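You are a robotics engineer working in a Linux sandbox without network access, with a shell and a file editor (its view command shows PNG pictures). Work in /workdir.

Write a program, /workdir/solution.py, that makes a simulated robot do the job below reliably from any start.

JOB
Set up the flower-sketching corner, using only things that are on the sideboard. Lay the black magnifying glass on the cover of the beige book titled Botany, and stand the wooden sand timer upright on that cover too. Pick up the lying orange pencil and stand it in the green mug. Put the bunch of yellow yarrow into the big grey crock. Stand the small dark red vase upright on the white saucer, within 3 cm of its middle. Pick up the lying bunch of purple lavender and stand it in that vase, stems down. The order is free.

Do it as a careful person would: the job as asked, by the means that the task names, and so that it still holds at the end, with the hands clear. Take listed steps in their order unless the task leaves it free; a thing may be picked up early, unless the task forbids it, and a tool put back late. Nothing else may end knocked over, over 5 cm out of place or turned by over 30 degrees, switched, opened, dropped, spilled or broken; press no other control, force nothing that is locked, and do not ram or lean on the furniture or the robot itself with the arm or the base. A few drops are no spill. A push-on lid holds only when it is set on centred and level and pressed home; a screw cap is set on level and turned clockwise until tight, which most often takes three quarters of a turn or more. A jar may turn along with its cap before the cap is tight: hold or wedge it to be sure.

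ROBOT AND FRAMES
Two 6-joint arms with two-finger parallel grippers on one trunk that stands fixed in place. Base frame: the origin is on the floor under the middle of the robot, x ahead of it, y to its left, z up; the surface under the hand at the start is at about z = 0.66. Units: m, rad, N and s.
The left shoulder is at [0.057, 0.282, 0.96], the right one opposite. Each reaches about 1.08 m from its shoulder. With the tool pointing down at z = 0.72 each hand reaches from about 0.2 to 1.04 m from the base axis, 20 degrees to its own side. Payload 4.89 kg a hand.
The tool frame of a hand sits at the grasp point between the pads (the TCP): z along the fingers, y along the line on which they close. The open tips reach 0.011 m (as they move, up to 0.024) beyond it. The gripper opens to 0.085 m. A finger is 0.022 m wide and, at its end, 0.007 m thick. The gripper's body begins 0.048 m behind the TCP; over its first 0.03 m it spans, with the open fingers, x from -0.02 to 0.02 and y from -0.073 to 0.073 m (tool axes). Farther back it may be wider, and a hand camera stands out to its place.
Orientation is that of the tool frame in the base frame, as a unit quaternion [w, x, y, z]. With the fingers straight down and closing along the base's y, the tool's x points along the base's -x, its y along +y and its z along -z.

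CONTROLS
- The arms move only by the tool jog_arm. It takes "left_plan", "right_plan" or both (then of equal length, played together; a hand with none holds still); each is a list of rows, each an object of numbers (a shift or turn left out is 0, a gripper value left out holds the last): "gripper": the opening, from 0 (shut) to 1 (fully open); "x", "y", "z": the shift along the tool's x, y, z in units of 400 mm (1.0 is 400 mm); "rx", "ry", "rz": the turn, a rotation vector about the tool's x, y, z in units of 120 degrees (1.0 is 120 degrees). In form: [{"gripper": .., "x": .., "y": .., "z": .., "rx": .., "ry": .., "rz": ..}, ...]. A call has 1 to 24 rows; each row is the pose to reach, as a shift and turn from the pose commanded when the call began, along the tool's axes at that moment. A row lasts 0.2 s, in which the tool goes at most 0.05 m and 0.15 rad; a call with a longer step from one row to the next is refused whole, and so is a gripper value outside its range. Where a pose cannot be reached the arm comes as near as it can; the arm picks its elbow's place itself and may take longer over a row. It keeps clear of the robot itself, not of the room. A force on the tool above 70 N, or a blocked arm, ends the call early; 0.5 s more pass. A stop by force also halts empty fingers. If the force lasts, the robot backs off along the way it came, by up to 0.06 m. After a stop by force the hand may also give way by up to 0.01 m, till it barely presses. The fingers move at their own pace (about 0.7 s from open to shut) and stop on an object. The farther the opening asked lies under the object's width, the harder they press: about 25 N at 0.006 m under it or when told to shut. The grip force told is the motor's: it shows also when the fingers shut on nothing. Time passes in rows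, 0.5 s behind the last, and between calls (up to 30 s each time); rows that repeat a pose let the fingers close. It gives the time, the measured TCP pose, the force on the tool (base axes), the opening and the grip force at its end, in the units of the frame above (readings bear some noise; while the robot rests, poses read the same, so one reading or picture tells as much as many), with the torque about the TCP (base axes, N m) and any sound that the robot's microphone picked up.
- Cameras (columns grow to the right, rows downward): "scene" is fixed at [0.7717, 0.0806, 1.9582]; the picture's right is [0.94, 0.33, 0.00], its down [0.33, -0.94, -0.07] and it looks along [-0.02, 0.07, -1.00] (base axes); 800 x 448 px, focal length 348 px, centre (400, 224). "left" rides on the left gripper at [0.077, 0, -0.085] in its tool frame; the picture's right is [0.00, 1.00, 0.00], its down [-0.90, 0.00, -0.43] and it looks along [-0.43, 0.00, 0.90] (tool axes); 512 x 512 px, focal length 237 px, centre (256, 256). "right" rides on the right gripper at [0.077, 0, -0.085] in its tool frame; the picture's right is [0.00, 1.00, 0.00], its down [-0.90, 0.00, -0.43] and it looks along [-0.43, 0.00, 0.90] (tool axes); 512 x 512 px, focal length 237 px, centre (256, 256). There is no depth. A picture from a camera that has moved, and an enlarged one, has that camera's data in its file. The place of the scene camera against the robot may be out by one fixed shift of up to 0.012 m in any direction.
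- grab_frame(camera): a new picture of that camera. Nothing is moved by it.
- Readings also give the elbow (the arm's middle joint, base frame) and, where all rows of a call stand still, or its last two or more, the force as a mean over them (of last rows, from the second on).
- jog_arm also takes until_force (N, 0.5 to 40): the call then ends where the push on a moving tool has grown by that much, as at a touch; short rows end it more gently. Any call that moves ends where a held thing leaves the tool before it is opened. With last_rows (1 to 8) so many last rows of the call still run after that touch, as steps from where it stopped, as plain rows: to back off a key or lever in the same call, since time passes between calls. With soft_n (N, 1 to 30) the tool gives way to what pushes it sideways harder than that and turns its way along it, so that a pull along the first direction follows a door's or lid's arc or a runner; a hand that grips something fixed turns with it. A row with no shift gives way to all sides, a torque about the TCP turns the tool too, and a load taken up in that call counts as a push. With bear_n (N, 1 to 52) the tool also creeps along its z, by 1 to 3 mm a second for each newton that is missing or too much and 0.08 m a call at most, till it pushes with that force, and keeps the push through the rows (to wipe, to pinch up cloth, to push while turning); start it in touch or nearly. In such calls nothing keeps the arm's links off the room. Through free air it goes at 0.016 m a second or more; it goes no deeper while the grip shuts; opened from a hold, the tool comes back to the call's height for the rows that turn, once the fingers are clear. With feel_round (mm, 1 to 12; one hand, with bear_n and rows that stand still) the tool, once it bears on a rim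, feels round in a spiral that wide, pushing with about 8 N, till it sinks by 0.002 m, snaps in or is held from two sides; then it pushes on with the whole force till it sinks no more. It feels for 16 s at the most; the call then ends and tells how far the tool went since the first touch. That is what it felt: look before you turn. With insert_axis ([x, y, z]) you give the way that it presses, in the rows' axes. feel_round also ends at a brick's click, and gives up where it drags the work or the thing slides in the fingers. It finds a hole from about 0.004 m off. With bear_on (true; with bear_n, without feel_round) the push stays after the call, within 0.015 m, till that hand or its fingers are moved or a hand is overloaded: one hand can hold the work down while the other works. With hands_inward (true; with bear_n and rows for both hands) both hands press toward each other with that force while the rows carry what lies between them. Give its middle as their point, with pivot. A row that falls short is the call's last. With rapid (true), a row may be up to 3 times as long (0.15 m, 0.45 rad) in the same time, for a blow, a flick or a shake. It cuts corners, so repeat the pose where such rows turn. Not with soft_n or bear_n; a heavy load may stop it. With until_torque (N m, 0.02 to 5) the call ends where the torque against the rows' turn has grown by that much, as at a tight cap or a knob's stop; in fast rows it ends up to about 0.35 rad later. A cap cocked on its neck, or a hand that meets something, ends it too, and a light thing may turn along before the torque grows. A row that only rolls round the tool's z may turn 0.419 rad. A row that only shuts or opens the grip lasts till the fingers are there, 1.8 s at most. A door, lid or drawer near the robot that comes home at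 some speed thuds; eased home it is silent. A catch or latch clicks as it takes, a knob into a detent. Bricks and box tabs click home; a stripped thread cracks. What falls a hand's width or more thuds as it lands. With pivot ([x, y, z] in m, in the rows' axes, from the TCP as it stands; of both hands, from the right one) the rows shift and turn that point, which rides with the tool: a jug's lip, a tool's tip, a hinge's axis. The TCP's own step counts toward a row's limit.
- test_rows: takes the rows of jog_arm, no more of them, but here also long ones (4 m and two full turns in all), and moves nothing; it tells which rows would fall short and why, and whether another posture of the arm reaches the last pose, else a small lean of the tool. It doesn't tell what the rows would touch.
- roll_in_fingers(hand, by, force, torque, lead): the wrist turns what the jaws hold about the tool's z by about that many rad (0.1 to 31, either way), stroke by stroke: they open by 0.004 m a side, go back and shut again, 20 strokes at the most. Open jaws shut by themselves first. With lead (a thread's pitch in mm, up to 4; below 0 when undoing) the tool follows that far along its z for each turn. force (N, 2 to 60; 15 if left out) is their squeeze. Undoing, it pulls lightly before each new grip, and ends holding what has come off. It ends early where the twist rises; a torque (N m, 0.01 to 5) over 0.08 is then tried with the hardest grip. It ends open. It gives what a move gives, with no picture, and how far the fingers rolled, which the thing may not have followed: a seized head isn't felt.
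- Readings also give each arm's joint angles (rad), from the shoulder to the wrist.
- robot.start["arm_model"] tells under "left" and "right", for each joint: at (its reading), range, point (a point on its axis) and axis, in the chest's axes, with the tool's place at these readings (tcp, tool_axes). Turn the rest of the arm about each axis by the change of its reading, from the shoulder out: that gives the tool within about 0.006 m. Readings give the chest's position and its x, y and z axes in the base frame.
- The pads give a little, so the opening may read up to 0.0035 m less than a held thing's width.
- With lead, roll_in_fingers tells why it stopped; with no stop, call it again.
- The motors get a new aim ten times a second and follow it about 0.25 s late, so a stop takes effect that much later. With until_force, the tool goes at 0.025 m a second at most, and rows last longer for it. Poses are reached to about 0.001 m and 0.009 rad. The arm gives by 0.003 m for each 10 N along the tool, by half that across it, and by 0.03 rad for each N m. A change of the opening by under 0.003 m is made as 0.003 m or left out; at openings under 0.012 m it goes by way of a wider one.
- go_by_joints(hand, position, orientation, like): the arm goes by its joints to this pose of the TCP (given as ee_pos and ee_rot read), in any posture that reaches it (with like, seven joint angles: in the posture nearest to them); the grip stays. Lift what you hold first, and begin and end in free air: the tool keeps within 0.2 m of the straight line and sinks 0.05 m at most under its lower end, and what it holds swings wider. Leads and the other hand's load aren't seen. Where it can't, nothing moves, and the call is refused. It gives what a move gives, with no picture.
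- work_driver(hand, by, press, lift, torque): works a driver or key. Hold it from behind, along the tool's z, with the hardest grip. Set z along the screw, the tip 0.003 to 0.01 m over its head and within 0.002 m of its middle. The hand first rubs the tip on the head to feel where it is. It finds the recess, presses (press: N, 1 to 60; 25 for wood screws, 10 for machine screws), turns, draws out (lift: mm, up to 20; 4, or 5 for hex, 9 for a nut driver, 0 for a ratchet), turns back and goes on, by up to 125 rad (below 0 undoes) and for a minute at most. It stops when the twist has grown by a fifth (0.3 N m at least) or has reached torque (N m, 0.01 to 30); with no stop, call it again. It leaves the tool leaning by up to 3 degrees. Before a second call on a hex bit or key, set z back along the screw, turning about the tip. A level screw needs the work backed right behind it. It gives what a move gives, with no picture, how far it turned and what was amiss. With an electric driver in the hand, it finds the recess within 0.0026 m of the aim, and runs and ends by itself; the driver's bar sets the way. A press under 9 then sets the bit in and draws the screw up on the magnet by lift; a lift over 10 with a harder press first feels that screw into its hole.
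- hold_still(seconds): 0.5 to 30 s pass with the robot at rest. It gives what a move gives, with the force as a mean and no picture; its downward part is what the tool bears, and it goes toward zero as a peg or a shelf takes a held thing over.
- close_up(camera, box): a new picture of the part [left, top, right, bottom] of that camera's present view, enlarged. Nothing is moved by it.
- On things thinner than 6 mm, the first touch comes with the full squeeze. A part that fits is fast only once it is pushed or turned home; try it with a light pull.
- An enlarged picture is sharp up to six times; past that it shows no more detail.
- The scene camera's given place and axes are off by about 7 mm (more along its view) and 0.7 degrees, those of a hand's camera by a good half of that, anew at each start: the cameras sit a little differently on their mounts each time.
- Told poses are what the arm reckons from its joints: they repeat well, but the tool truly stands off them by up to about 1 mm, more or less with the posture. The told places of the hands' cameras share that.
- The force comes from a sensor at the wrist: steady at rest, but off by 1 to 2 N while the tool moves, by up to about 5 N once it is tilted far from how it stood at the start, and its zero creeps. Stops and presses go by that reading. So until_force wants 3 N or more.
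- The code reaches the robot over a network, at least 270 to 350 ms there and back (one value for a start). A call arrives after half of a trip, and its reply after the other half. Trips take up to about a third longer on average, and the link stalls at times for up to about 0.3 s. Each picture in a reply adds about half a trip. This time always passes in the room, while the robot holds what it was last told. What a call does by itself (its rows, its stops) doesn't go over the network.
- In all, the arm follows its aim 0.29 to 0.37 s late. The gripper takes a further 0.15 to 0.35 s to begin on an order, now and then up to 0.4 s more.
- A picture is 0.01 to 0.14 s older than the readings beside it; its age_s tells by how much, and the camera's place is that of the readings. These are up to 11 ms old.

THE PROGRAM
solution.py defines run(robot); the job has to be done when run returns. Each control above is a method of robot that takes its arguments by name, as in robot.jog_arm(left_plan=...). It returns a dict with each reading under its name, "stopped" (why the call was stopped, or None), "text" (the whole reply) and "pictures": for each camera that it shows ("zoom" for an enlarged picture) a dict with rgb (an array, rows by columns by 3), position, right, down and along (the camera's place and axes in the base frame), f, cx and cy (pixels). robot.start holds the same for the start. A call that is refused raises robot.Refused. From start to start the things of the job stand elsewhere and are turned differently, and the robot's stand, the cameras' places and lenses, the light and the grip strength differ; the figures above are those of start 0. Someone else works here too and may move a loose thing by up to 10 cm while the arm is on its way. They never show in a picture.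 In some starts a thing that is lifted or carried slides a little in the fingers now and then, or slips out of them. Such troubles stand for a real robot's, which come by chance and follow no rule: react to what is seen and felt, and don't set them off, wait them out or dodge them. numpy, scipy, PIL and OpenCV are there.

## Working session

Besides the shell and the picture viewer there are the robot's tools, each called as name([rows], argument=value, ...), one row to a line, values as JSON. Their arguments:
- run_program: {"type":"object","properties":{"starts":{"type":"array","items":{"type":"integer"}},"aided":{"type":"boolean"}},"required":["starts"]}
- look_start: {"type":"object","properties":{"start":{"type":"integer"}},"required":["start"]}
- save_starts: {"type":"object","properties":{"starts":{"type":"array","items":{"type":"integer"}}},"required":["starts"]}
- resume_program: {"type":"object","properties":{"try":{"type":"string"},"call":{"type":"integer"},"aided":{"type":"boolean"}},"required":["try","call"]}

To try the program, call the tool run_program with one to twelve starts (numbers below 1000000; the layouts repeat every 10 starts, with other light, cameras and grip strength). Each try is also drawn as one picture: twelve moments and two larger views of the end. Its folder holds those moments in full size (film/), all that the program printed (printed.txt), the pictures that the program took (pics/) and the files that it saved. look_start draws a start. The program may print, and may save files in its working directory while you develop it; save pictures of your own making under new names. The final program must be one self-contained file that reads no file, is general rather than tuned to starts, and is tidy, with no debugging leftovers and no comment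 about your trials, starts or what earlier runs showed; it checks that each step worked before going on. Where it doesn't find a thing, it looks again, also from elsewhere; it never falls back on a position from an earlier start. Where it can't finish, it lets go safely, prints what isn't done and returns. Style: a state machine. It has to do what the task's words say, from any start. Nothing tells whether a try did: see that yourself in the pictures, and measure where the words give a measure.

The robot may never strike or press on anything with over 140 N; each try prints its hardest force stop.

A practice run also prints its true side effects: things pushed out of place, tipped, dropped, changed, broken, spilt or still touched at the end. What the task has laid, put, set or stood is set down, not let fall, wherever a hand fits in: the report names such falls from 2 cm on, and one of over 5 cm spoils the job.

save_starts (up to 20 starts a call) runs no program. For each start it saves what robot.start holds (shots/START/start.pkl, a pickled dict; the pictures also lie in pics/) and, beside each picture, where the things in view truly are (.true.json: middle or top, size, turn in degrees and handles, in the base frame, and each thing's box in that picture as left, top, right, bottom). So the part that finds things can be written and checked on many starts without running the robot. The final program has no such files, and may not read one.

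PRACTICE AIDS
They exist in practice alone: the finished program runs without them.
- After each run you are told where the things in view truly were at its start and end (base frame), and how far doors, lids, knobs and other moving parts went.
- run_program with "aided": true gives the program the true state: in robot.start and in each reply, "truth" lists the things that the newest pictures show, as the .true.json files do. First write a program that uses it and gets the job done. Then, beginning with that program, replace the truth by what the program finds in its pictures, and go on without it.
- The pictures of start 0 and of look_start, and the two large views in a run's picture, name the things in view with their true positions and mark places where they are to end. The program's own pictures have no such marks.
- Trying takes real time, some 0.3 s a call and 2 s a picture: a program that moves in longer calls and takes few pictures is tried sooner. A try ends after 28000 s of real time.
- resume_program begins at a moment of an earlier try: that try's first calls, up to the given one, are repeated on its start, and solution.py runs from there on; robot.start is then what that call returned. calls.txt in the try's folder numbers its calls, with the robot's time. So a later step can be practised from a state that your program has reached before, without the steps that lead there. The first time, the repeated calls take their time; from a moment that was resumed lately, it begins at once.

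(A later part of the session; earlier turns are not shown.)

```bash
cd /workdir; cat src/50_rig.py src/60_grasp.py
```

```text
# ---------------------------------------------------------------- the robot

class Rig:
    """The robot's controls in terms of poses in the base frame."""

    def __init__(self, robot):
        self.robot, self.reading = robot, robot.start
        self.aim = {arm: self.pose(arm) for arm in ARMS}
        self.asked = {arm: self.opening(arm) for arm in ARMS}
        self.camera_error = {}

    def pose(self, arm):
        rotation = Rotation.from_quat(np.roll(self.reading[arm + "_ee_rot"], -1))
        return Pose(np.array(self.reading[arm + "_ee_pos"], float), rotation.as_matrix())

    def joints(self, arm):
        return np.delete(np.array(self.reading[arm + "_joint angles"], float), 2)

    def opening(self, arm):
        return float(self.reading[arm + "_opening"])

    def squeeze(self, arm):
        return float(self.reading[arm + "_grasp_force"])

    def force(self, arm):
        return np.array(self.reading[arm + "_ft_force"], float)

    def _jog(self, arm, rows, **options):
        self.reading = self.robot.jog_arm(**{arm + "_plan": rows}, **options)
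        if self.reading["stopped"]:
            self.aim[arm] = self.pose(arm)
        return self.reading["stopped"]

    def follow(self, arm, poses, **options):
        """Goes through the poses, one row each. Returns why it stopped early, or None."""
        for first in range(0, len(poses), 24):
            steps = [self.aim[arm].inverse() @ pose for pose in poses[first:first + 24]]
            rows = [np.append(s.p / 0.4, Rotation.from_matrix(s.R).as_rotvec() / np.radians(120)) for s in steps]
            stopped = self._jog(arm, [dict(zip(("x", "y", "z", "rx", "ry", "rz"), row.tolist())) for row in rows], **options)
            if stopped:
                return stopped
            self.aim[arm] = poses[first + len(steps) - 1]
            if np.linalg.norm(self.aim[arm].p - self.pose(arm).p) > 0.02:
                self.aim[arm] = self.pose(arm)
                return "the arm fell short"
        return None

    def move(self, arm, pose, pace=0.025, **options):
        return self.follow(arm, self.aim[arm].line_to(pose, pace, 3 * pace), **options)

    def travel(self, arm, corners, pace):
        """Follows a route in joint space; pace is the longest step of a row."""
        for a, b in zip(corners, corners[1:]):
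            if a[4] * b[4] < 0:
                stopped = self._change_posture(arm, b)
            else:
                stopped = self.follow(arm, paced(self.aim[arm], tool_poses(arm, joint_line(a, b, 0.004)), pace))
            if stopped or np.abs(self.joints(arm) - b).max() > 0.15:
                return stopped or "the arm took another posture"
        return None

    def _change_posture(self, arm, q):
        pose = tool_poses(arm, q)[0]
        try:
            self.reading = self.robot.go_by_joints(
                hand=arm, position=pose.p.tolist(), like=np.insert(q, 2, 0.0).tolist(),
                orientation=np.roll(Rotation.from_matrix(pose.R).as_quat(), 1).tolist())
        except self.robot.Refused as refusal:
            return str(refusal)
        self.aim[arm] = self.pose(arm) if self.reading["stopped"] else pose
        return self.reading["stopped"]

    def set_opening(self, arm, width):
        self.asked[arm] = float(np.clip(width, 0, FULL_OPENING))
        return self._jog(arm, [{"gripper": self.asked[arm] / FULL_OPENING}])

    def rest(self, seconds=0.5):
        self.reading = self.robot.hold_still(seconds=seconds)

    def balls(self, arm):
        return arm_balls(arm, self.joints(arm), self.opening(arm))

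    def view_of(self, camera, picture):
        view = View.of(camera, picture).corrected(self.camera_error.get(camera, np.zeros(6)))
        for arm in ARMS:
            centres, radii = self.balls(arm)
            ahead = (centres - view.pose.p) @ view.pose.R[:, 2] > 0.015
            view.hide(centres[ahead], radii[ahead] + (0.0 if arm == camera else 0.006))
        if camera in ARMS:
            view.hide(self.pose(camera).apply([(0, y, -0.068) for y in (-0.02, 0, 0.02)]), np.full(3, 0.03))
        beam = [(x, y, 0.77) for x in np.arange(-0.11, 0.13, 0.047) for y in np.arange(-0.53, 0.54, 0.053)]
        view.hide(np.array(beam), np.full(len(beam), 0.045))
        return view

    def look(self, camera):
        return self.view_of(camera, self.robot.grab_frame(camera=camera)["pictures"][camera])

    def look_closely(self, view, points):
        """An enlarged picture of the part of a present view that holds the points."""
        pixels = view.pixels(points)
        low, high = pixels.min(axis=0), pixels.max(axis=0)
        half = np.clip(((high - low) / view.size).max(), 1 / 6, 1) * view.size / 2
        middle = np.clip((low + high) / 2, half, view.size - half)
        box = np.round(np.concatenate([middle - half, middle + half])).astype(int).tolist()
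        return self.view_of(view.camera, self.robot.close_up(camera=view.camera, box=box)["pictures"]["zoom"])


def paced(start, poses, pace):
    """Picks rows from closely spaced poses, so that the tool speeds up and slows down gently."""
    steps = [a.inverse() @ b for a, b in zip([start] + poses, poses)]
    way = np.cumsum([max(np.linalg.norm(s.p), Rotation.from_matrix(s.R).magnitude() / 3) for s in steps]) / pace
    count = int(way[-1]) + 2
    speeds = np.minimum(1, 0.5 * np.minimum(np.arange(1, count + 1), np.arange(count, 0, -1)))
    rows = np.searchsorted(way, np.cumsum(speeds) / speeds.sum() * way[-1] - 1e-9)
    return [poses[k] for k in np.minimum(rows, len(poses) - 1)]


# ---------------------------------------------------------------- grasps and set-downs

@dataclass(frozen=True)
class Grip:
    """How the fingers take a thing: their opening beforehand, its width between the pads, and the tips' height.

    A bunch is squeezed gently: first to `pinch` under its width, then on till the grip force is `force`.
    """
    opening: float
    width: float
    tip_height: float = None
    pinch: float = None
    force: float = None

    @property
    def gentle(self):
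        return self.pinch is not None


# The yarrow is lifted by its stems and passed to the other hand, which takes its heads and so can lower it to the
# crock's floor.
GRIP = {"magnifier": Grip(0.035, 0.007, 0.0008), "timer": Grip(0.06, 0.0335), "vase": Grip(0.062, 0.0355),
        "pencil": Grip(0.026, 0.008, -0.0004), "lavender": Grip(0.062, 0.0463, -0.0004, 0.003, 6.5),
        "stems": Grip(0.034, 0.0128, 0.0008, 0.0034, 7.0), "heads": Grip(0.08, 0.037, None, 0.0015, 8.0)}
# Where along a lying thing the pads go, and the cost of each lean of the tool toward its upper end (degrees).
LYING_GRASP = {"magnifier": (0.05, {0: 0.0, 10: 0.7, -10: 0.7, 20: 1.4, -20: 1.4, 35: 3.0, -35: 3.0}),
               "pencil": (0.125, {0: 0.0, 10: 0.7, 20: 1.4, -10: 2.0}),
               "lavender": (0.175, {10: 0.0, 20: 0.3, 0: 0.2, 30: 2.0, -10: 3.0}),
               "stems": (0.069, {10: 0.0, 0: 0.2, 20: 0.4, -10: 1.0, -20: 2.0})}
SIDE_LEANS = {0: 0.0, 3: 1.0, -3: 1.2, 5: 2.5, -5: 2.5, 9: 4.0, -9: 4.0}
HOVER, LIFT, RETREAT = 0.11, 0.07, 0.07
PENCIL_REVERSED = Pose(LENGTH["pencil"] * X_AXIS, turn(np.pi * UP))
YAWS = np.radians(np.arange(0, 360, 15))


def tip_depth(R, opening):
    """How far the lowest edge of the finger tips lies below the TCP."""
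    return -R[2, 2] * finger_reach(opening) + 0.011 * abs(R[2, 0]) + (opening / 2 + 0.006) * abs(R[2, 1])


def lying_grasp(hold, at, lean, side_lean, camera_side):
    """The tool leans toward the thing's upper end; the pads' edge on that side crosses the thing at `at`."""
    grip = GRIP[hold]
    R = turn(side_lean * X_AXIS) @ axes(-np.cos(lean) * UP - np.sin(lean) * X_AXIS, camera_side * X_AXIS)
    contact = np.array([at - 0.011 / np.cos(lean), 0, 0.01 if grip.gentle else 0.004])
    return Pose(contact + R[:, 2] / R[2, 2] * (grip.tip_height + tip_depth(R, grip.width) - contact[2]), R)


def grasps(hold):
    """Tool poses in the thing's frame, each with a cost."""
    if hold in ("timer", "vase"):
        height = {"timer": TIMER_HEIGHT - 0.006, "vase": VASE_HEIGHT - 0.004}[hold]
        return [(1.5 * abs(lean), Pose(height * UP, turn(yaw * UP) @ turn(lean * Y_AXIS) @ axes(-UP, X_AXIS)))
                for lean in np.radians([0, 20, -20, 40, -40]) for yaw in YAWS]
    if hold == "heads":
        return [(abs(lean), Pose(HEADS, turn(lean * UP) @ axes(-X_AXIS, side * Y_AXIS)))
                for lean in np.radians([0, 14, -14, 27, -27, 36, -36]) for side in (1, -1)]
    at, leans = LYING_GRASP[hold]
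    return [(leans[lean] + SIDE_LEANS[aside] + (GRIP[hold].gentle and side > 0), lying_grasp(hold, at, *np.radians([lean, aside]), side))
            for lean, aside, side in product(leans, SIDE_LEANS, (1, -1))]


def stood(name, foot, yaw, lean):
    """The pose of a lying thing that is stood with its lower end at foot, leaning away from the hand."""
    R = turn(yaw * UP) @ turn((lean - np.pi / 2) * Y_AXIS)
    return Pose(foot - AXIS_HEIGHT[name] * R[:, 2], R)


def places(name, hold, arm, scene):
    """Poses in which the thing is in its place, or is offered to the other hand, each with a cost."""
    board, holder = scene.board, scene.things[HOLDER[name]]
    if hold == "stems":
        middle = board.local(np.array([0.5, 0.0]))[0]
        spots = [board.point(middle + u, v, 0.1) for u in (-0.1, 0.0, 0.1, 0.2) for v in (-0.22, -0.29, -0.36)]
        others = np.array([pose.p for key, pose in scene.things.items() if key not in LENGTH])
        crowding = [ramp(distances(others, spot), 0.25, 0.1).sum() + ramp(board.inset(spot), 0.2, 0.1) for spot in spots]
        return [(cost + 1 + SIDE[arm] * np.sin(yaw), stood(name, spot, yaw, 0.0)) for cost, spot in zip(crowding, spots) for yaw in YAWS]
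    if HOLDER[name] == "book":
        middle = np.array([(LENS_TO_END - LENS_RADIUS) / 2 if name == "magnifier" else 0, 0, 0])
        spots = [(20 * (abs(x) + abs(y) - 0.035), holder.apply([x, y, 0])) for x in (0, -0.02, 0.02) for y in (-0.035, 0.035, -0.055, 0.055)]
        poses = [(cost, Pose(spot, turn(yaw * UP)) @ Pose(-middle, np.eye(3))) for cost, spot in spots for yaw in YAWS]
        return [(cost + 25 * abs(pose.R @ middle @ holder.R[:, 1]), pose) for cost, pose in poses
                if scene.on_cover(pose.apply(BODY[name][:, :3]), BODY[name][:, 3].max() + 0.012)]
    if name == "vase":
        return [(0.0, Pose(holder.p + SAUCER_FLOOR * UP, turn(yaw * UP))) for yaw in YAWS]
    if name == "pencil":
        return [(abs(lean - 0.3), stood(name, holder.p + MUG_FLOOR * UP - 0.04 * lean * heading(yaw), yaw, lean))
                for lean in (0.3, 0.15, 0.0) for yaw in YAWS]
    if name == "lavender":
        return [(0.0, stood(name, holder.p + VASE_FLOOR * UP, yaw, 0.0)) for yaw in YAWS]
    return [(abs(lean), stood(name, holder.p + CROCK_FLOOR * UP - 0.19 * np.sin(lean) * heading(yaw), yaw, lean))
            for yaw in YAWS for lean in (0.0, 0.15, -0.15)]


def resting_places(name, board):
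    """Poses anywhere on the top in which to put a thing back, each with a cost."""
    spots = [board.point(u, v) for u in np.arange(board.ends[0] + 0.2, board.ends[1] - 0.2, 0.07) for v in (-0.17, -0.25, -0.33)]
    turns = [(3 * abs(rise), turn(yaw * UP) @ turn(-rise * Y_AXIS)) for yaw in YAWS[::2]
             for rise in ((0.0, 0.3, -0.3, 0.7) if name in LENGTH else (0.0,))]
    body, poses = BODY[name], []
    for cost, R in turns:
        centres = body[:, :3] @ R.T
        offset = at_height(-centres.mean(axis=0), -(centres[:, 2] - body[:, 3]).min())
        poses += [(cost, Pose(spot + offset, R)) for spot in spots]
    return poses


def load_of(name, grasp):
    """Balls in the tool frame that cover the held thing."""
    return np.column_stack([grasp.inverse().apply(BODY[name][:, :3]), BODY[name][:, 3]])


def entries(name, hold, arm, scene, pose, grasp):
    """Tool poses clear of the holder from which a straight move leads to the set-down, the best first."""
    if hold == "stems":
        return [pose]
    rim = {"yarrow": CROCK_HEIGHT, "lavender": VASE_HEIGHT, "pencil": MUG_HEIGHT}.get(name, 0.02)
    foot = (pose @ grasp.inverse()).p
    rise = scene.things[HOLDER[name]].p[2] + rim + 0.03 - foot[2]
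    toward_arm = np.cross(UP, unit(at_height(shoulder(arm) - foot, 0)))
    leans = [turn(angle * toward_arm) for angle in ((0.0, 0.2, 0.4) if name == "yarrow" else (0.0,))]
    return [Pose(foot + rise * UP + lean @ (pose.p - foot), lean @ pose.R) for lean in leans]


def strain(q, room):
    """A cost for postures that are tight, stretched or near a joint's limit."""
    limits = np.minimum(q - JOINT_LOW, JOINT_HIGH - q).min(axis=-1)
    return (2 * ramp(room, 0.03, 0.0) + ramp(limits, 0.35, 0.0) + ramp(np.abs(q[..., 4]), 0.6, 0.2)
            + ramp(q[..., 2], 0.9, 0.25))


@dataclass
class SetDown:
    """The tool's pose at which it lets go, and the pose and posture from which it gets there on a straight way."""
    cost: float
    pose: Pose
    above: Pose
    q_above: np.ndarray


@dataclass
class Transfer:
    """A way to take one thing to its place; the grasp is given in the thing's frame."""
    name: str
    hold: str
    arm: str
    cost: float
    thing: Pose
    grasp: Pose
    q_hover: np.ndarray
    set_down: SetDown


class Planner:
    """Chooses among grasps and set-downs, with the idle arm taken to stand in the given postures."""

    def __init__(self, scene, idle):
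        self.scene, self.idle = scene, idle

    def space(self, arm, opening, without=(), load=None):
        return Space(self.scene.board, self.scene.tubes(without), arm, self.idle[other(arm)], opening, load)

    def supposing(self, name, pose):
        return Planner(replace(self.scene, things={**self.scene.things, name: pose}), self.idle)

    def beneath(self, name):
        """The thing itself and what it rests on: the pads may touch these."""
        height = self.scene.things[name].p[2] - self.scene.board.z
        return [name, "book"] if abs(height - BOOK_TOP) < 0.005 else [name]

    def transfers(self, name, hold, present, count=3):
        """The best few transfers, cheapest first; present gives the posture of each arm that may be used."""
        thing, grip = self.scene.things[name], GRIP[hold]
        frames = [thing, thing @ PENCIL_REVERSED] if name == "pencil" else [thing]
        options = [(cost, frame, grasp) for frame in frames for cost, grasp in grasps(hold)]
        poses = [frame @ grasp for _, frame, grasp in options]
        ranked = []
        for arm in present:
            for flip in (1, -1):
                q = joints_for(arm, poses, flip)
                room = self.space(arm, grip.opening, self.beneath(name)).room(q, touching=True)
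                cost = strain(q, room) + 0.12 * np.abs(q - present[arm]).sum(axis=1) + (flip * present[arm][4] < 0)
                ranked += [(options[k][0] + cost[k], arm, flip, k) for k in np.flatnonzero(room > 0.002)]
        found, tried = [], {}
        for cost, arm, flip, k in sorted(ranked):
            tried[arm, flip] = tried.get((arm, flip), 0) + 1
            if len(found) >= count and cost > sorted(t.cost for t in found)[count - 1] or tried[arm, flip] > 12:
                continue
            transfer = self._complete(name, hold, arm, flip, cost, *options[k][1:])
            found += [transfer] if transfer else []
        return sorted(found, key=lambda transfer: transfer.cost)[:count]

    def _complete(self, name, hold, arm, flip, cost, thing, grasp):
        pose, grip, without = thing @ grasp, GRIP[hold], self.beneath(name)
        q_in, room_in = self.space(arm, grip.opening, without).track(pose.line_to(pose.backed(HOVER), 0.02), flip, True)
        q_up, room_up = self.space(arm, grip.width, without).track(pose.line_to(pose.shifted(LIFT * UP), 0.02), flip, True)
        down = self.set_down(name, hold, arm, grasp, q_up[-1]) if min(room_in, room_up) > 0.002 else None
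        return down and Transfer(name, hold, arm, cost + down.cost, thing, grasp, q_in[-1], down)

    def _spaces(self, name, hold, arm, grasp, without):
        """The space of the hand as it opens, and as it carries the thing."""
        opened = self.space(arm, min(GRIP[hold].width + 0.016, FULL_OPENING), [name] + ["book"] * ("book" in without))
        return opened, self.space(arm, GRIP[hold].width, [name, *without], load_of(name, grasp))

    @staticmethod
    def _holders(name):
        """What the carried thing comes to touch; the yarrow has to pass the crock's rim."""
        return [] if name == "yarrow" else [HOLDER[name], HOLDER.get(HOLDER[name])]

    @staticmethod
    def _ranked(arm, options, spaces, start):
        """The best of the tool poses (cost, pose) at which the hand has room, in the wrist posture of start."""
        q = joints_for(arm, [pose for _, pose in options], np.sign(start[4]))
        rough = np.array([cost for cost, _ in options]) + 0.2 * np.abs(q - start).sum(axis=1)
        usable = np.flatnonzero(~np.isnan(rough))
        if not len(usable):
            return []
        chain = arm_chain(arm, q[usable])
        room = np.min([space.hand_room(chain["p"], chain["R"], True)[0] for space in spaces], axis=0)
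        costs = rough[usable] + strain(q[usable], room)
        return [(costs[k], options[usable[k]][1]) for k in np.argsort(costs) if room[k] > 0.002][:25]

    @staticmethod
    def _checked(cost, pose, above, spaces, flip):
        """The set-down, if the way in and the way back are free."""
        if spaces[0].track(pose.line_to(pose.backed(RETREAT), 0.02), flip, True)[1] < 0.002:
            return None
        q, room = spaces[1].track(pose.line_to(above, 0.02), flip, True)
        return SetDown(cost, pose, above, q[-1]) if room > 0.002 and q[-1, 2] > 0.45 else None

    def set_down(self, name, hold, arm, grasp, start):
        """The best set-down for a held thing, or None."""
        spaces = self._spaces(name, hold, arm, grasp, self._holders(name))
        options = [(cost, place @ grasp) for cost, place in places(name, hold, arm, self.scene)]
        for cost, pose in self._ranked(arm, options, spaces, start):
            for above in entries(name, hold, arm, self.scene, pose, grasp):
                down = self._checked(cost, pose, above, spaces, np.sign(start[4]))
                if down and (hold != "stems" or self.takeover(name, arm, down.q_above, grasp)):
                    return down
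        return None

    def corrected(self, transfer, grasp, shift):
        """The transfer's set-down for a changed grasp and a shifted holder, or None."""
        down, change = transfer.set_down, transfer.grasp.inverse() @ grasp
        spaces = self._spaces(transfer.name, transfer.hold, transfer.arm, grasp, self._holders(transfer.name))
        pose, above = (pose.shifted(shift) @ change for pose in (down.pose, down.above))
        return self._checked(down.cost, pose, above, spaces, np.sign(down.q_above[4]))

    def put_back(self, transfer, start):
        """A set-down on any free part of the top, or None."""
        spaces = self._spaces(transfer.name, transfer.hold, transfer.arm, transfer.grasp, [])
        options = [(cost, place @ transfer.grasp) for cost, place in resting_places(transfer.name, self.scene.board)]
        downs = (self._checked(cost, pose, pose.shifted(LIFT * UP), spaces, np.sign(start[4]))
                 for cost, pose in self._ranked(transfer.arm, options, spaces, start))
        return next(filter(None, downs), None)

    def takeover(self, name, giver, q, grasp):
        """A transfer by which the other hand takes the yarrow from the giver in that posture, or None."""
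        planner = Planner(self.scene, {**self.idle, giver: q}).supposing(name, tool_poses(giver, q)[0] @ grasp.inverse())
        return next(iter(planner.transfers(name, "heads", {other(giver): self.idle[other(giver)]}, 1)), None)


def parking_posture(space, arm, eye):
    """A raised and folded posture that has room and hides little of the top from a camera at eye."""
    q = np.array([[swing, lean, bend, lean + bend, np.pi / 2, roll] for swing in (-0.6, -0.9, -1.2, -1.5)
                  for lean, bend in ((-0.55, 2.0), (-0.5, 1.6), (-0.4, 1.3)) for roll in (0.0, -1.0, 1.0)])
    top = board_grid(space.board, 0.04).points(space.board.z + 0.05).reshape(-1, 3)
    hidden = np.array([blocked(eye, top, *arm_balls(arm, row)).mean() for row in q])
    return q[np.argmin(hidden + 5 * ramp(space.room(q), 0.07, 0.0) + 0.01 * np.abs(q - [-0.9, -0.5, 1.6, 1.1, 1.6, 0]).sum(axis=1))]


SIGHT = unit([-0.15, 0.0, 1.0])         # the tool direction in which the fingers leave the camera a wide view


def viewpoints(target, distance, tilts):
    """Tool poses from which the hand's camera sees the target from that far, with the tool tilted by these angles."""
    leans = [turn(tilt * heading(a)) for tilt in tilts for a in (YAWS[::2] if tilt else [0.0])]
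    turns = [lean @ axes(-UP, heading(yaw)) for lean in leans for yaw in YAWS[::2]]
    return [Pose(target - R @ (distance * SIGHT + CAMERA_MOUNT.p), R) for R in turns]
```

```bash
cd /workdir; cat src/65_crew.py
```

```text
# ---------------------------------------------------------------- moving about and looking

def must(stopped):
    if stopped:
        raise Setback(stopped)


def corners_round(point, half):
    return [point + half * side for side in np.vstack([np.eye(3), -np.eye(3)])]


class Skills:
    """What the states are made of: safe moves, ways to look at things, and the work of the fingers."""

    def __init__(self, robot):
        self.rig, self.rng = Rig(robot), np.random.default_rng(0)
        self.scene, self.parking, self.held = None, {}, {}

    def planner(self):
        return Planner(self.scene, {arm: self.rig.joints(arm) for arm in ARMS})

    def way(self, arm, q):
        """A free route to the posture, or None; what the arm holds stays over the top where that can be."""
        start, transfer = self.rig.joints(arm), self.held.get(arm)
        if not transfer:
            space = self.planner().space(arm, self.rig.opening(arm))
            return space.route(start, q, self.rng) or space.route(start, q, self.rng, margin=0.01)
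        space = self.planner().space(arm, self.rig.opening(arm), [transfer.name], load_of(transfer.name, transfer.grasp))
        upright = None if transfer.name in LENGTH else transfer.grasp.R[2]
        return space.route(start, q, self.rng, upright, 0.09) or space.route(start, q, self.rng, upright, margin=0.012)

    def go(self, arm, q, may_ask=True):
        """Moves the arm to a posture; if it finds no way, an empty other arm makes room for it."""
        if np.abs(self.rig.joints(arm) - q).max() < 0.01:
            return
        corners = self.way(arm, q)
        if corners is None and may_ask and other(arm) not in self.held:
            self.go(other(arm), self.parking[other(arm)], may_ask=False)
            corners = self.way(arm, q)
        if corners is None:
            raise Setback(f"no free way for the {arm} arm")
        must(self.rig.travel(arm, corners, 0.028 if arm in self.held else 0.042))

    def park(self, arm):
        self.go(arm, self.parking[arm])

    def aim_camera(self, arm, poses, costs):
        """Takes the empty hand to the best of these poses, and tells whether it got there."""
        start, space = self.rig.joints(arm), self.planner().space(arm, self.rig.opening(arm))
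        q = np.vstack([joints_for(arm, poses, flip) for flip in (1, -1)])
        rough = np.tile(costs, 2) + 0.15 * np.abs(q - start).sum(axis=1) + 1.5 * (q[:, 4] * start[4] < 0)
        best = np.argsort(rough)[:min(300, np.count_nonzero(~np.isnan(rough)))]
        room = space.room(q[best])
        for k in sorted(np.flatnonzero(room > 0.025), key=lambda k: rough[best[k]] + strain(q[best[k]], room[k] / 2))[:3]:
            corners = space.route(self.rig.joints(arm), q[best[k]], self.rng)
            if corners and not self.rig.travel(arm, corners, 0.042):
                return True
        return False

    def watch(self, arm, targets, avoided, elevation, half):
        """A close picture of the targets by the empty hand's camera, from across the avoided lines of sight."""
        middle, tilt = np.mean(targets, axis=0), np.arccos(elevation)
        poses = [pose for distance in (0.3, 0.42, 0.55) for pose in viewpoints(middle, distance, tilt * np.array([0.5, 0.8, 1.05]))]
        eyes = np.array([(pose @ CAMERA_MOUNT).p for pose in poses])
        sights = unit(eyes - middle)
        costs = 3 * np.linalg.norm(eyes - middle, axis=1) + 3 * np.abs(sights[:, 2] - elevation)
        for line in avoided:
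            costs += 4 * (sights @ unit(line)) ** 2 + 2 * (sights[:, :2] @ unit(line)[:2]) ** 2
        centres, radii = self.rig.balls(other(arm))
        if "crock" in self.scene.things and gap(middle, self.scene.things["crock"].p) > 0.1:
            centres = np.vstack([centres, self.scene.things["crock"].p + np.outer([0.08, 0.14, 0.2], UP)])
            radii = np.append(radii, [0.105] * 3)
        for target in targets:
            costs += 4 * blocked(eyes, target + 0.02 * unit(eyes - target), centres, radii + 0.008)
        if self.rig.opening(arm) < 0.07:
            self.rig.set_opening(arm, FULL_OPENING)
        if not self.aim_camera(arm, poses, costs):
            return []
        return [self.rig.look_closely(self.rig.look(arm), corners_round(middle, half))]

    def glimpses(self, arm, point):
        """Ever more pictures of a place: by the hand as it stands, by the scene camera, then from two new sides."""
        if arm:
            yield self.rig.look(arm)
        yield self.rig.look_closely(self.rig.look("scene"), corners_round(point, 0.2))
        free, avoided = [arm for arm in ARMS if arm not in self.held], []
        for _ in range(2 * bool(free)):
            watcher = arm if arm in free else min(free, key=lambda arm: gap(shoulder(arm), point))
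            for view in self.watch(watcher, [point], avoided, 0.92, 0.22):
                avoided.append(view.pose.p - point)
                yield view

    def relocate(self, name, arm, known=()):
        """Looks for a thing round where it was, notes where it is, and returns how far it has moved."""
        old, views = self.scene.things[name], list(known)
        new = find_near(name, views, old) if views else None
        middle = old.apply([LOOKS[name].middle, 0, CROCK_HEIGHT if name == "crock" else 0.04])
        glimpses = self.glimpses(arm, middle)
        while new is None:
            views.append(next(glimpses, None))
            if views[-1] is None:
                raise Missing(name)
            new = find_near(name, views[-1:], old) or (len(views) > 1 and find_near(name, views, old)) or None
        self.scene.things[name] = new
        return displacement(name, old, new)

    def has_gone(self, name, arm):
        """Whether the thing's place shows without it, to this hand's camera or else to the scene camera."""
        pose = self.scene.things[name]
        for view in islice(self.glimpses(arm, pose.p), 2):
            found = match_in_place(name, view, pose, 0.1)
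            if found.visible > 0.3:
                return found.fit < 0.6 * LOOKS[name].least
        return False

    def overview(self):
        """The scene camera's pictures of the whole top, with the empty hands out of the way."""
        for arm in ARMS:
            if arm not in self.held:
                self.park(arm)
        whole, board = self.rig.look("scene"), self.scene.board
        edges = np.linspace(board.ends[0] - 0.1, board.ends[1] - 0.15, 4)
        return [whole] + [self.rig.look_closely(whole, [board.point(u, v, h) for u in pair for v in (0, -board.depth) for h in (0, 0.12)])
                          for pair in zip(edges, edges[1:])]

    def sweep(self, arm, shifts, yaws):
        """Pictures by the hand from above the top, at these distances to its own side."""
        board, views = self.scene.board, []
        self.park(other(arm))
        middle = board.local(np.array([0.45, 0.22 * SIDE[arm]]))[0]
        for shift, yaw in zip(shifts, yaws):
            poses = viewpoints(board.point(middle + shift * SIDE[arm], -0.26), 0.42, [0.0, 0.25])
            costs = np.array([20 * (1 + pose.R[2, 2]) + 2 * (1 + pose.R[:, 0] @ heading(yaw)) for pose in poses])
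            if self.aim_camera(arm, poses, costs):
                views.append(self.rig.look(arm))
        return views

    def feel_for_top(self, arm, pose, grip):
        """Lowers the open fingers till they touch the top, and returns the grasp pose at the height felt."""
        rig = self.rig
        spare = grip.tip_height + tip_depth(pose.R, grip.width) - tip_depth(pose.R, grip.opening)
        touch = pose.shifted(-spare * UP)
        rig.move(arm, pose.shifted(max(0.004 - spare, 0) * UP), 0.005, until_force=5)
        for _ in range(2):
            if not rig.move(arm, touch.shifted(-0.007 * UP), 0.001, until_force=4):
                raise Setback("the top was not felt")
            error = rig.pose(arm).p[2] - touch.p[2]
            if error < 0.004:
                break
        else:
            raise Setback("a finger landed on something")
        must(rig.move(arm, pose.shifted(error * UP), 0.004))
        return pose.shifted(error * UP)

    def squeeze_gently(self, arm, grip):
        """Closes on a bunch till the squeeze holds it, which is well under what breaks it.

        The fingers cannot make small steps, so they get a little narrower by way of a wider opening.
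        """
        rig, asked = self.rig, grip.width - grip.pinch
        for _ in range(6):
            rig.set_opening(arm, asked)
            rig.rest()
            if rig.squeeze(arm) >= grip.force or rig.opening(arm) - asked > 0.0032 or asked < 0.4 * grip.width:
                return
            if rig.squeeze(arm) > 2.5:
                rig.set_opening(arm, asked + 0.0035)
                asked -= 0.0013
            else:
                asked -= 0.0034

    def close_on(self, arm, grip):
        rig = self.rig
        if grip.gentle:
            self.squeeze_gently(arm, grip)
        else:
            rig.set_opening(arm, 0.0)
        if abs(rig.opening(arm) - grip.width) > (0.3 * grip.width if grip.gentle else 0.004) or rig.squeeze(arm) < 3:
            raise Setback("the fingers did not close on the thing as expected")

    def holds(self, arm):
        """Whether the fingers still have the thing; a gentle grip that has gone slack is tightened by the least step."""
        rig, grip = self.rig, GRIP[self.held[arm].hold]
        if grip.gentle and rig.squeeze(arm) < 3:
            rig.rest(1.0)
            if rig.squeeze(arm) < 3:
                rig.set_opening(arm, rig.asked[arm] - 0.00305)
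                rig.rest()
        return rig.squeeze(arm) > 1.5 and rig.opening(arm) > 0.5 * grip.width

    def check_hold(self, arm):
        if not self.holds(arm):
            raise Setback("the thing has left the fingers")

    def lower(self, arm, pose, beyond):
        """Lowers the held thing to the pose, or a little beyond, till it is borne. Returns the height left to go.

        The force reading wavers while the arm moves, so an early stop counts only if it comes twice at one height.
        """
        rig, limit, last = self.rig, 4.0, np.inf
        for goal, pace in ((pose.shifted(0.008 * UP), 0.004), (pose.shifted(-beyond * UP), 0.0012)):
            while rig.move(arm, goal, pace, until_force=limit):
                self.check_hold(arm)
                left = rig.pose(arm).p[2] - pose.p[2]
                if left < 0.003 or last - left < 0.002:
                    return left
                limit, last = min(limit + 1.0, 7.0), left
        return rig.pose(arm).p[2] - pose.p[2]

    def release(self, arm):
        """Opens the fingers and draws the hand back."""
        rig, transfer = self.rig, self.held.pop(arm)
        self.scene.things[transfer.name] = rig.pose(arm) @ transfer.grasp.inverse()
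        rig.set_opening(arm, rig.opening(arm) + 0.018)
        rig.move(arm, rig.aim[arm].backed(RETREAT), 0.012)
```

```bash
cd /workdir; cat src/70_job.py
```

```text
# ---------------------------------------------------------------- the job

class State(Enum):
    (SURVEY, CHOOSE, SEARCH, APPROACH, GRASP, CARRY, HAND_OVER, ALIGN, SET_DOWN, CHECK, RECOVER, PUT_BACK, REVIEW,
     DONE) = range(14)


LEEWAY = {"lavender": 0.002, "pencil": 0.008, "yarrow": 0.03}       # how far a lower end may be off as it goes in
BEYOND = {"lavender": 0.003, "pencil": 0.016, "yarrow": 0.012}      # how far below its holder's floor it is felt for
LEAST_DEPTH = {"lavender": 0.05, "pencil": 0.03, "yarrow": 0.05}    # how far above its holder's floor it may be let go


class Job(Skills):
    """The state machine. Each state's method returns the next state or raises Setback."""

    FAILURES, STEPS = 6, 400

    def __init__(self, robot):
        super().__init__(robot)
        self.failures = dict.fromkeys(HOLDER, 0)
        self.name, self.transfer = None, None       # the thing that is being dealt with, and how
        self.wanted = None                          # the thing to search for
        self.given_up, self.reviews = set(), 0

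    def run(self):
        state = State.SURVEY
        for step in range(self.STEPS + 10):
            if step == self.STEPS:
                self.given_up.update(HOLDER)
                state = State.PUT_BACK if self.held else State.REVIEW
            try:
                state = getattr(self, state.name.lower())()
            except Setback as setback:
                print(f"{state.name.lower()}: {setback}")
                self.wanted = setback.name if isinstance(setback, Missing) else None
                state = State.DONE if state in (State.SURVEY, State.REVIEW) else State.RECOVER
            if state is State.DONE:
                break
        for name in HOLDER:
            if self.scene is None or name not in self.scene.placed:
                print("Not done:", WORDS[name])

    def survey(self):
        """Finds the sideboard, the cameras' true places, and the things."""
        rig = self.rig
        views = [rig.view_of(camera, rig.robot.start["pictures"][camera]) for camera in ("scene", *ARMS)]
        board = find_board(views, SURFACE_HEIGHT)
        spots = [board.point(u, v) for u in np.arange(board.ends[0] - 0.15, board.ends[1], 0.12) for v in (-0.1, -0.25, -0.38)]
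        spots = [spot for spot in spots if min(gap(spot, shoulder(arm)) for arm in ARMS) > 0.36]
        self.scene = Scene(board, clutter=[(*spot[:2], -1, 0.1, board.z + 0.25) for spot in spots])
        for arm in ARMS:
            self.parking[arm] = parking_posture(self.planner().space(arm, FULL_OPENING), arm, views[0].pose.p)
        for arm in ARMS:
            views += self.sweep(arm, (0.12, 0.0, -0.12), (1.3, -1.3, 0.3))
        views += self.overview()
        rig.camera_error = calibrate(views, board)
        views = [view.corrected(rig.camera_error[view.camera]) for view in views]
        self.scene.board = board = find_board(views, SURFACE_HEIGHT)
        for name in LOOKS:
            self.note(name, views)
        places_along = [board.local(pose.p)[0] + side for pose in self.scene.things.values() for side in (-0.1, 0.1)]
        board.ends = (min(board.ends[0], *places_along), max(board.ends[1], *places_along))
        self.scene.clutter = find_clutter(views, self.scene)
        return State.CHOOSE

    def note(self, name, views):
        """Searches the views for a thing, on the top and on the book, and tells whether it was found."""
        scene, board = self.scene, self.scene.board
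        heights = [BOOK_TOP] if name == "book" else [0.0, BOOK_TOP] if name in BODY else [0.0]
        for height in heights:
            pose = find_anywhere(name, views, board, board.z + height)
            if pose and name in BODY and abs(scene.support(name, pose) - pose.p[2]) > 0.001:
                pose = find_near(name, views, Pose(at_height(pose.p, scene.support(name, pose)), pose.R), 0.05)
            if pose:
                scene.things[name] = pose
                return True
        return False

    def choose(self):
        """Picks the next thing whose holder is ready, and a way to take it there."""
        scene, present = self.scene, {arm: self.rig.joints(arm) for arm in ARMS}
        for name, holder in HOLDER.items():
            if name in scene.placed or {name, holder} & self.given_up or (holder in HOLDER and holder not in scene.placed):
                continue
            self.name, self.transfer = name, None
            self.wanted = next((needed for needed in (name, holder) if needed not in scene.things), None)
            if self.wanted:
                return State.SEARCH
            if name not in LENGTH and scene.rests_in_place(name):
                scene.placed.add(name)
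                continue
            transfers = Planner(scene, self.parking).transfers(name, "stems" if name == "yarrow" else name, present)
            if transfers:
                self.transfer = transfers[self.failures[name] // 2 % len(transfers)]
                scene.things[name] = self.transfer.thing
                return State.APPROACH
        return State.REVIEW

    def search(self):
        """Looks all over the sideboard for a thing that is not where it was."""
        name, scene = self.wanted, self.scene
        scene.things.pop(name, None)
        scene.placed -= {name} | {held for held in HOLDER if HOLDER[held] == name}
        views = self.overview()
        for arm in (None, *ARMS):
            if arm:
                views += self.sweep(arm, (0.3, 0.1, -0.1), (0.3, -0.6, 1.0))
            if self.note(name, views):
                scene.clutter = [tube for tube in scene.clutter
                                 if all(gap(tube, own) > own[3] + 0.03 for own in tubes_of(name, scene.things[name]))]
                return State.CHOOSE
        if name in LENGTH and HOLDER[name] in scene.things and self.is_in_place(name, None):
            scene.things[name] = scene.things[HOLDER[name]]
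            scene.placed.add(name)
        else:
            print(f"the {name} cannot be found")
            self.given_up.add(name)
        return State.CHOOSE

    def approach(self):
        """Takes the open hand over the thing and looks at it from there."""
        transfer, rig = self.transfer, self.rig
        name, arm = transfer.name, transfer.arm
        if not self.held:
            self.park(other(arm))
        self.go(arm, transfer.q_hover)
        if transfer.hold == "heads":
            rig.set_opening(arm, FULL_OPENING)
            self.check_hold(other(arm))
            self.scene.things[name] = find_heads(rig.look(arm), self.scene.things[name]) or self.scene.things[name]
        else:
            rig.set_opening(arm, FULL_OPENING if rig.opening(arm) > 0.08 else GRIP[transfer.hold].opening)
            if self.relocate(name, arm) > 0.015:
                return State.CHOOSE
            self.go(arm, transfer.q_hover)
        must(rig.set_opening(arm, GRIP[transfer.hold].opening))
        return State.GRASP

    def reach_down(self):
        """Lowers the open fingers round the thing. Returns the tool's pose."""
        rig, name, arm, grip = self.rig, self.transfer.name, self.transfer.arm, GRIP[self.transfer.hold]
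        pose = self.scene.things[name] @ self.transfer.grasp
        must(rig.move(arm, pose.backed(0.05), 0.015))
        if self.held or not self.has_gone(name, arm):
            if grip.tip_height is None:
                must(rig.move(arm, pose, 0.005, until_force=5))
            else:
                pose = self.feel_for_top(arm, pose, grip)
            if self.held or not self.has_gone(name, arm):
                return pose
        raise Setback(f"the {name} has been moved")

    def grasp(self):
        """Closes the fingers on the thing, has the other hand let go of it if need be, and lifts it."""
        rig, transfer = self.rig, self.transfer
        name, arm, grip = transfer.name, transfer.arm, GRIP[transfer.hold]
        pose = self.reach_down()
        self.close_on(arm, grip)
        thing = self.scene.things[name]
        if grip.gentle and not self.held:
            thing = find_gripped(name, rig.look(arm), thing)
        transfer.grasp = thing.inverse() @ pose
        if self.held:
            self.release(other(arm))
        self.held[arm] = transfer
        self.check_hold(arm)
        must(rig.move(arm, pose.shifted(0.015 * UP), 0.005))
        must(rig.move(arm, pose.shifted(LIFT * UP), 0.014))
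        self.check_hold(arm)
        return State.CARRY

    def carry(self):
        """Takes the thing to just above its place, or to where the other hand takes it over."""
        transfer = self.transfer
        name, arm = transfer.name, transfer.arm
        down = self.planner().set_down(name, transfer.hold, arm, transfer.grasp, self.rig.joints(arm))
        if down is None or transfer.hold == "heads":
            self.park(other(arm))
            down = self.planner().set_down(name, transfer.hold, arm, transfer.grasp, self.rig.joints(arm))
        if down is None:
            self.failures[name] += 1
            return State.PUT_BACK
        transfer.set_down = down
        self.go(arm, down.q_above)
        self.check_hold(arm)
        return State.HAND_OVER if transfer.hold == "stems" else State.ALIGN

    def hand_over(self):
        name, giver = self.transfer.name, self.transfer.arm
        self.scene.things[name] = self.held_pose()
        takeover = self.planner().takeover(name, giver, self.rig.joints(giver), self.transfer.grasp)
        if takeover is None:
            raise Setback("the other hand cannot take over")
        self.transfer = takeover
        return State.APPROACH

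    def align(self):
        """Sees where the holder is now, and how a long thing hangs in the fingers, and corrects for both."""
        rig, transfer = self.rig, self.transfer
        name, arm, holder = transfer.name, transfer.arm, HOLDER[transfer.name]
        views, sights = self.watch_lower_end() if name in LENGTH else ([], [])
        for _ in range(4):
            tool, before, grasp, off = rig.pose(arm), self.scene.things[holder], transfer.grasp, 0.0
            if sights:
                thing = hanging_pose(name, sights, self.held_pose(), tool)
                off = float(np.linalg.norm(thing.p - self.held_pose().p))
                grasp = thing.inverse() @ tool if off > LEEWAY[name] else grasp
            self.relocate(holder, arm, views)
            shift = self.scene.things[holder].p - before.p
            down = self.planner().corrected(transfer, grasp, shift)
            transfer.grasp = grasp
            if down is None or np.linalg.norm(shift) > 0.02 or np.linalg.norm(down.above.p - tool.p) > 0.05:
                return State.CARRY
            transfer.set_down = down
            must(rig.move(arm, down.above, 0.008))
            if not sights or max(off, np.linalg.norm(shift)) < 2 * LEEWAY[name]:
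                return State.SET_DOWN
            views = [rig.look_closely(rig.look(other(arm)), corners_round(self.held_pose().p, 0.12))]
            sights = self.sights(views)
        raise Setback(f"the {name} does not keep still")

    def held_pose(self):
        return self.rig.pose(self.transfer.arm) @ self.transfer.grasp.inverse()

    def sights(self, views):
        name, tool = self.transfer.name, self.rig.pose(self.transfer.arm)
        return list(filter(None, (sight_lower_end(name, view, self.held_pose(), tool) for view in views)))

    def watch_lower_end(self):
        """Pictures by the other hand and what they show: across the pads, and for the lavender from a second side."""
        name, arm, tool = self.transfer.name, self.transfer.arm, self.rig.pose(self.transfer.arm)
        end = self.held_pose().apply(AXIS_HEIGHT[name] * UP)
        needed = 2 if name == "lavender" else 1
        first = tool.R[:, {"yarrow": 0, "lavender": 1, "pencil": 2}[name]]
        views, sights = [], []
        for _ in range(2 * needed):
            avoided = [view.pose.p - end for view in views] or [first]
            new = self.watch(other(arm), [end + 0.04 * UP, end - 0.03 * UP], avoided, 0.55, 0.12)
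            views, sights = views + new, sights + self.sights(new)
            if len(sights) >= needed or not new:
                break
        if name == "lavender" and len(sights) < needed:
            raise Setback("the other hand cannot see the lavender's stems")
        self.check_hold(arm)
        return views, sights

    def set_down(self):
        """Lowers the thing till it is borne and, if its holder is still there, lets go."""
        name, arm, holder = self.transfer.name, self.transfer.arm, HOLDER[self.transfer.name]
        self.lower_into_place()
        if self.has_gone(holder, other(arm) if name in LENGTH else arm):
            must(self.rig.move(arm, self.transfer.set_down.above, 0.008))
            if self.relocate(holder, arm) > 0.01:
                return State.CARRY
            self.lower_into_place()
        self.release(arm)
        return State.CHECK

    def lower_into_place(self):
        name, arm = self.transfer.name, self.transfer.arm
        if self.lower(arm, self.transfer.set_down.pose, BEYOND.get(name, 0.008)) > LEAST_DEPTH.get(name, 0.025):
            raise Setback(f"the {name} met something on its way down")

    def check(self):
        """Makes sure by sight that the thing is in its place."""
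        name, arm = self.transfer.name, self.transfer.arm
        if name not in LENGTH:
            pose = self.scene.things[name]
            self.scene.things[name] = Pose(at_height(pose.p, self.scene.support(name, pose)), turn(azimuth(pose.R[:, 0]) * UP))
        if self.is_in_place(name, arm):
            self.scene.placed.add(name)
            return State.CHOOSE
        raise Missing(name)

    def is_in_place(self, name, arm):
        if name not in LENGTH:
            self.relocate(name, arm)
            return self.scene.rests_in_place(name)
        holder = self.scene.things[HOLDER[name]]
        self.scene.placed.add(name)
        seen = any(shows_in_holder(name, view, holder) for view in self.glimpses(arm, holder.p + LENGTH[name] * UP))
        self.scene.placed.discard(name)
        return seen

    def recover(self):
        """After a setback: frees the hands, and goes on with what is still held or looks for what is not."""
        rig, name = self.rig, self.name
        self.failures[name] += 1
        if self.failures[name] >= self.FAILURES:
            self.given_up.add(name)
        if self.failures[name] >= 3 * self.FAILURES:
            return State.DONE
        for arm in [arm for arm in self.held if not self.holds(arm)]:
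            self.scene.things[name] = rig.pose(arm) @ self.held.pop(arm).grasp.inverse()
        if self.transfer:
            self.draw_back(self.transfer)
        if self.held:
            self.transfer = next(iter(self.held.values()))
            return State.PUT_BACK if self.wanted or name in self.given_up or self.failures[name] % 3 == 0 else State.CARRY
        self.wanted = self.wanted or name
        return State.SEARCH

    def draw_back(self, transfer):
        """Takes the hand straight back out of a tight place."""
        rig, arm = self.rig, transfer.arm
        tool, down = rig.pose(arm), transfer.set_down
        if arm in self.held:
            if gap(tool.p, down.above.p) < 0.08 and tool.p[2] < down.above.p[2]:
                rig.move(arm, down.above, 0.008)
            elif tool.p[2] < self.scene.board.z + LIFT:
                rig.move(arm, tool.shifted(LIFT * UP), 0.01)
            return
        rig.set_opening(arm, max(rig.opening(arm), GRIP[transfer.hold].opening))
        q = joints_for(arm, [tool, tool.backed(RETREAT)], np.sign(rig.joints(arm)[4]))
        room, room_behind = self.planner().space(arm, rig.opening(arm)).room(q)
        if room < 0.02 and room_behind > room:
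            rig.move(arm, tool.backed(RETREAT), 0.012, until_force=10)

    def put_back(self):
        """Sets the held thing down on a free part of the top."""
        arm, transfer = next(iter(self.held.items()))
        self.park(other(arm))
        down = self.planner().put_back(transfer, self.rig.joints(arm))
        if down:
            self.go(arm, down.q_above)
        self.lower(arm, down.pose if down else Pose(at_height(self.rig.pose(arm).p, self.scene.board.z), self.rig.aim[arm].R), 0.008)
        self.release(arm)
        if self.wanted:
            self.scene.things.pop(self.wanted, None)
        self.wanted = transfer.name
        return State.SEARCH

    def review(self):
        """With the hands out of the way, makes sure that all that was placed is still there."""
        scene = self.scene
        for arm in ARMS:
            self.park(arm)
        self.reviews += 1
        for name in [name for name in HOLDER if name in scene.placed and (name, True) != ("vase", "lavender" in scene.placed)]:
            try:
                there = self.is_in_place(name, None)
            except Missing:
                there = False
            if there:
                scene.placed.add(name)
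            elif self.reviews < 3:
                self.name, self.transfer, self.wanted = name, None, name
                return State.SEARCH
            else:
                scene.placed.discard(name)
        for arm in ARMS:
            self.park(arm)
        return State.DONE


def run(robot):
    Job(robot).run()
```

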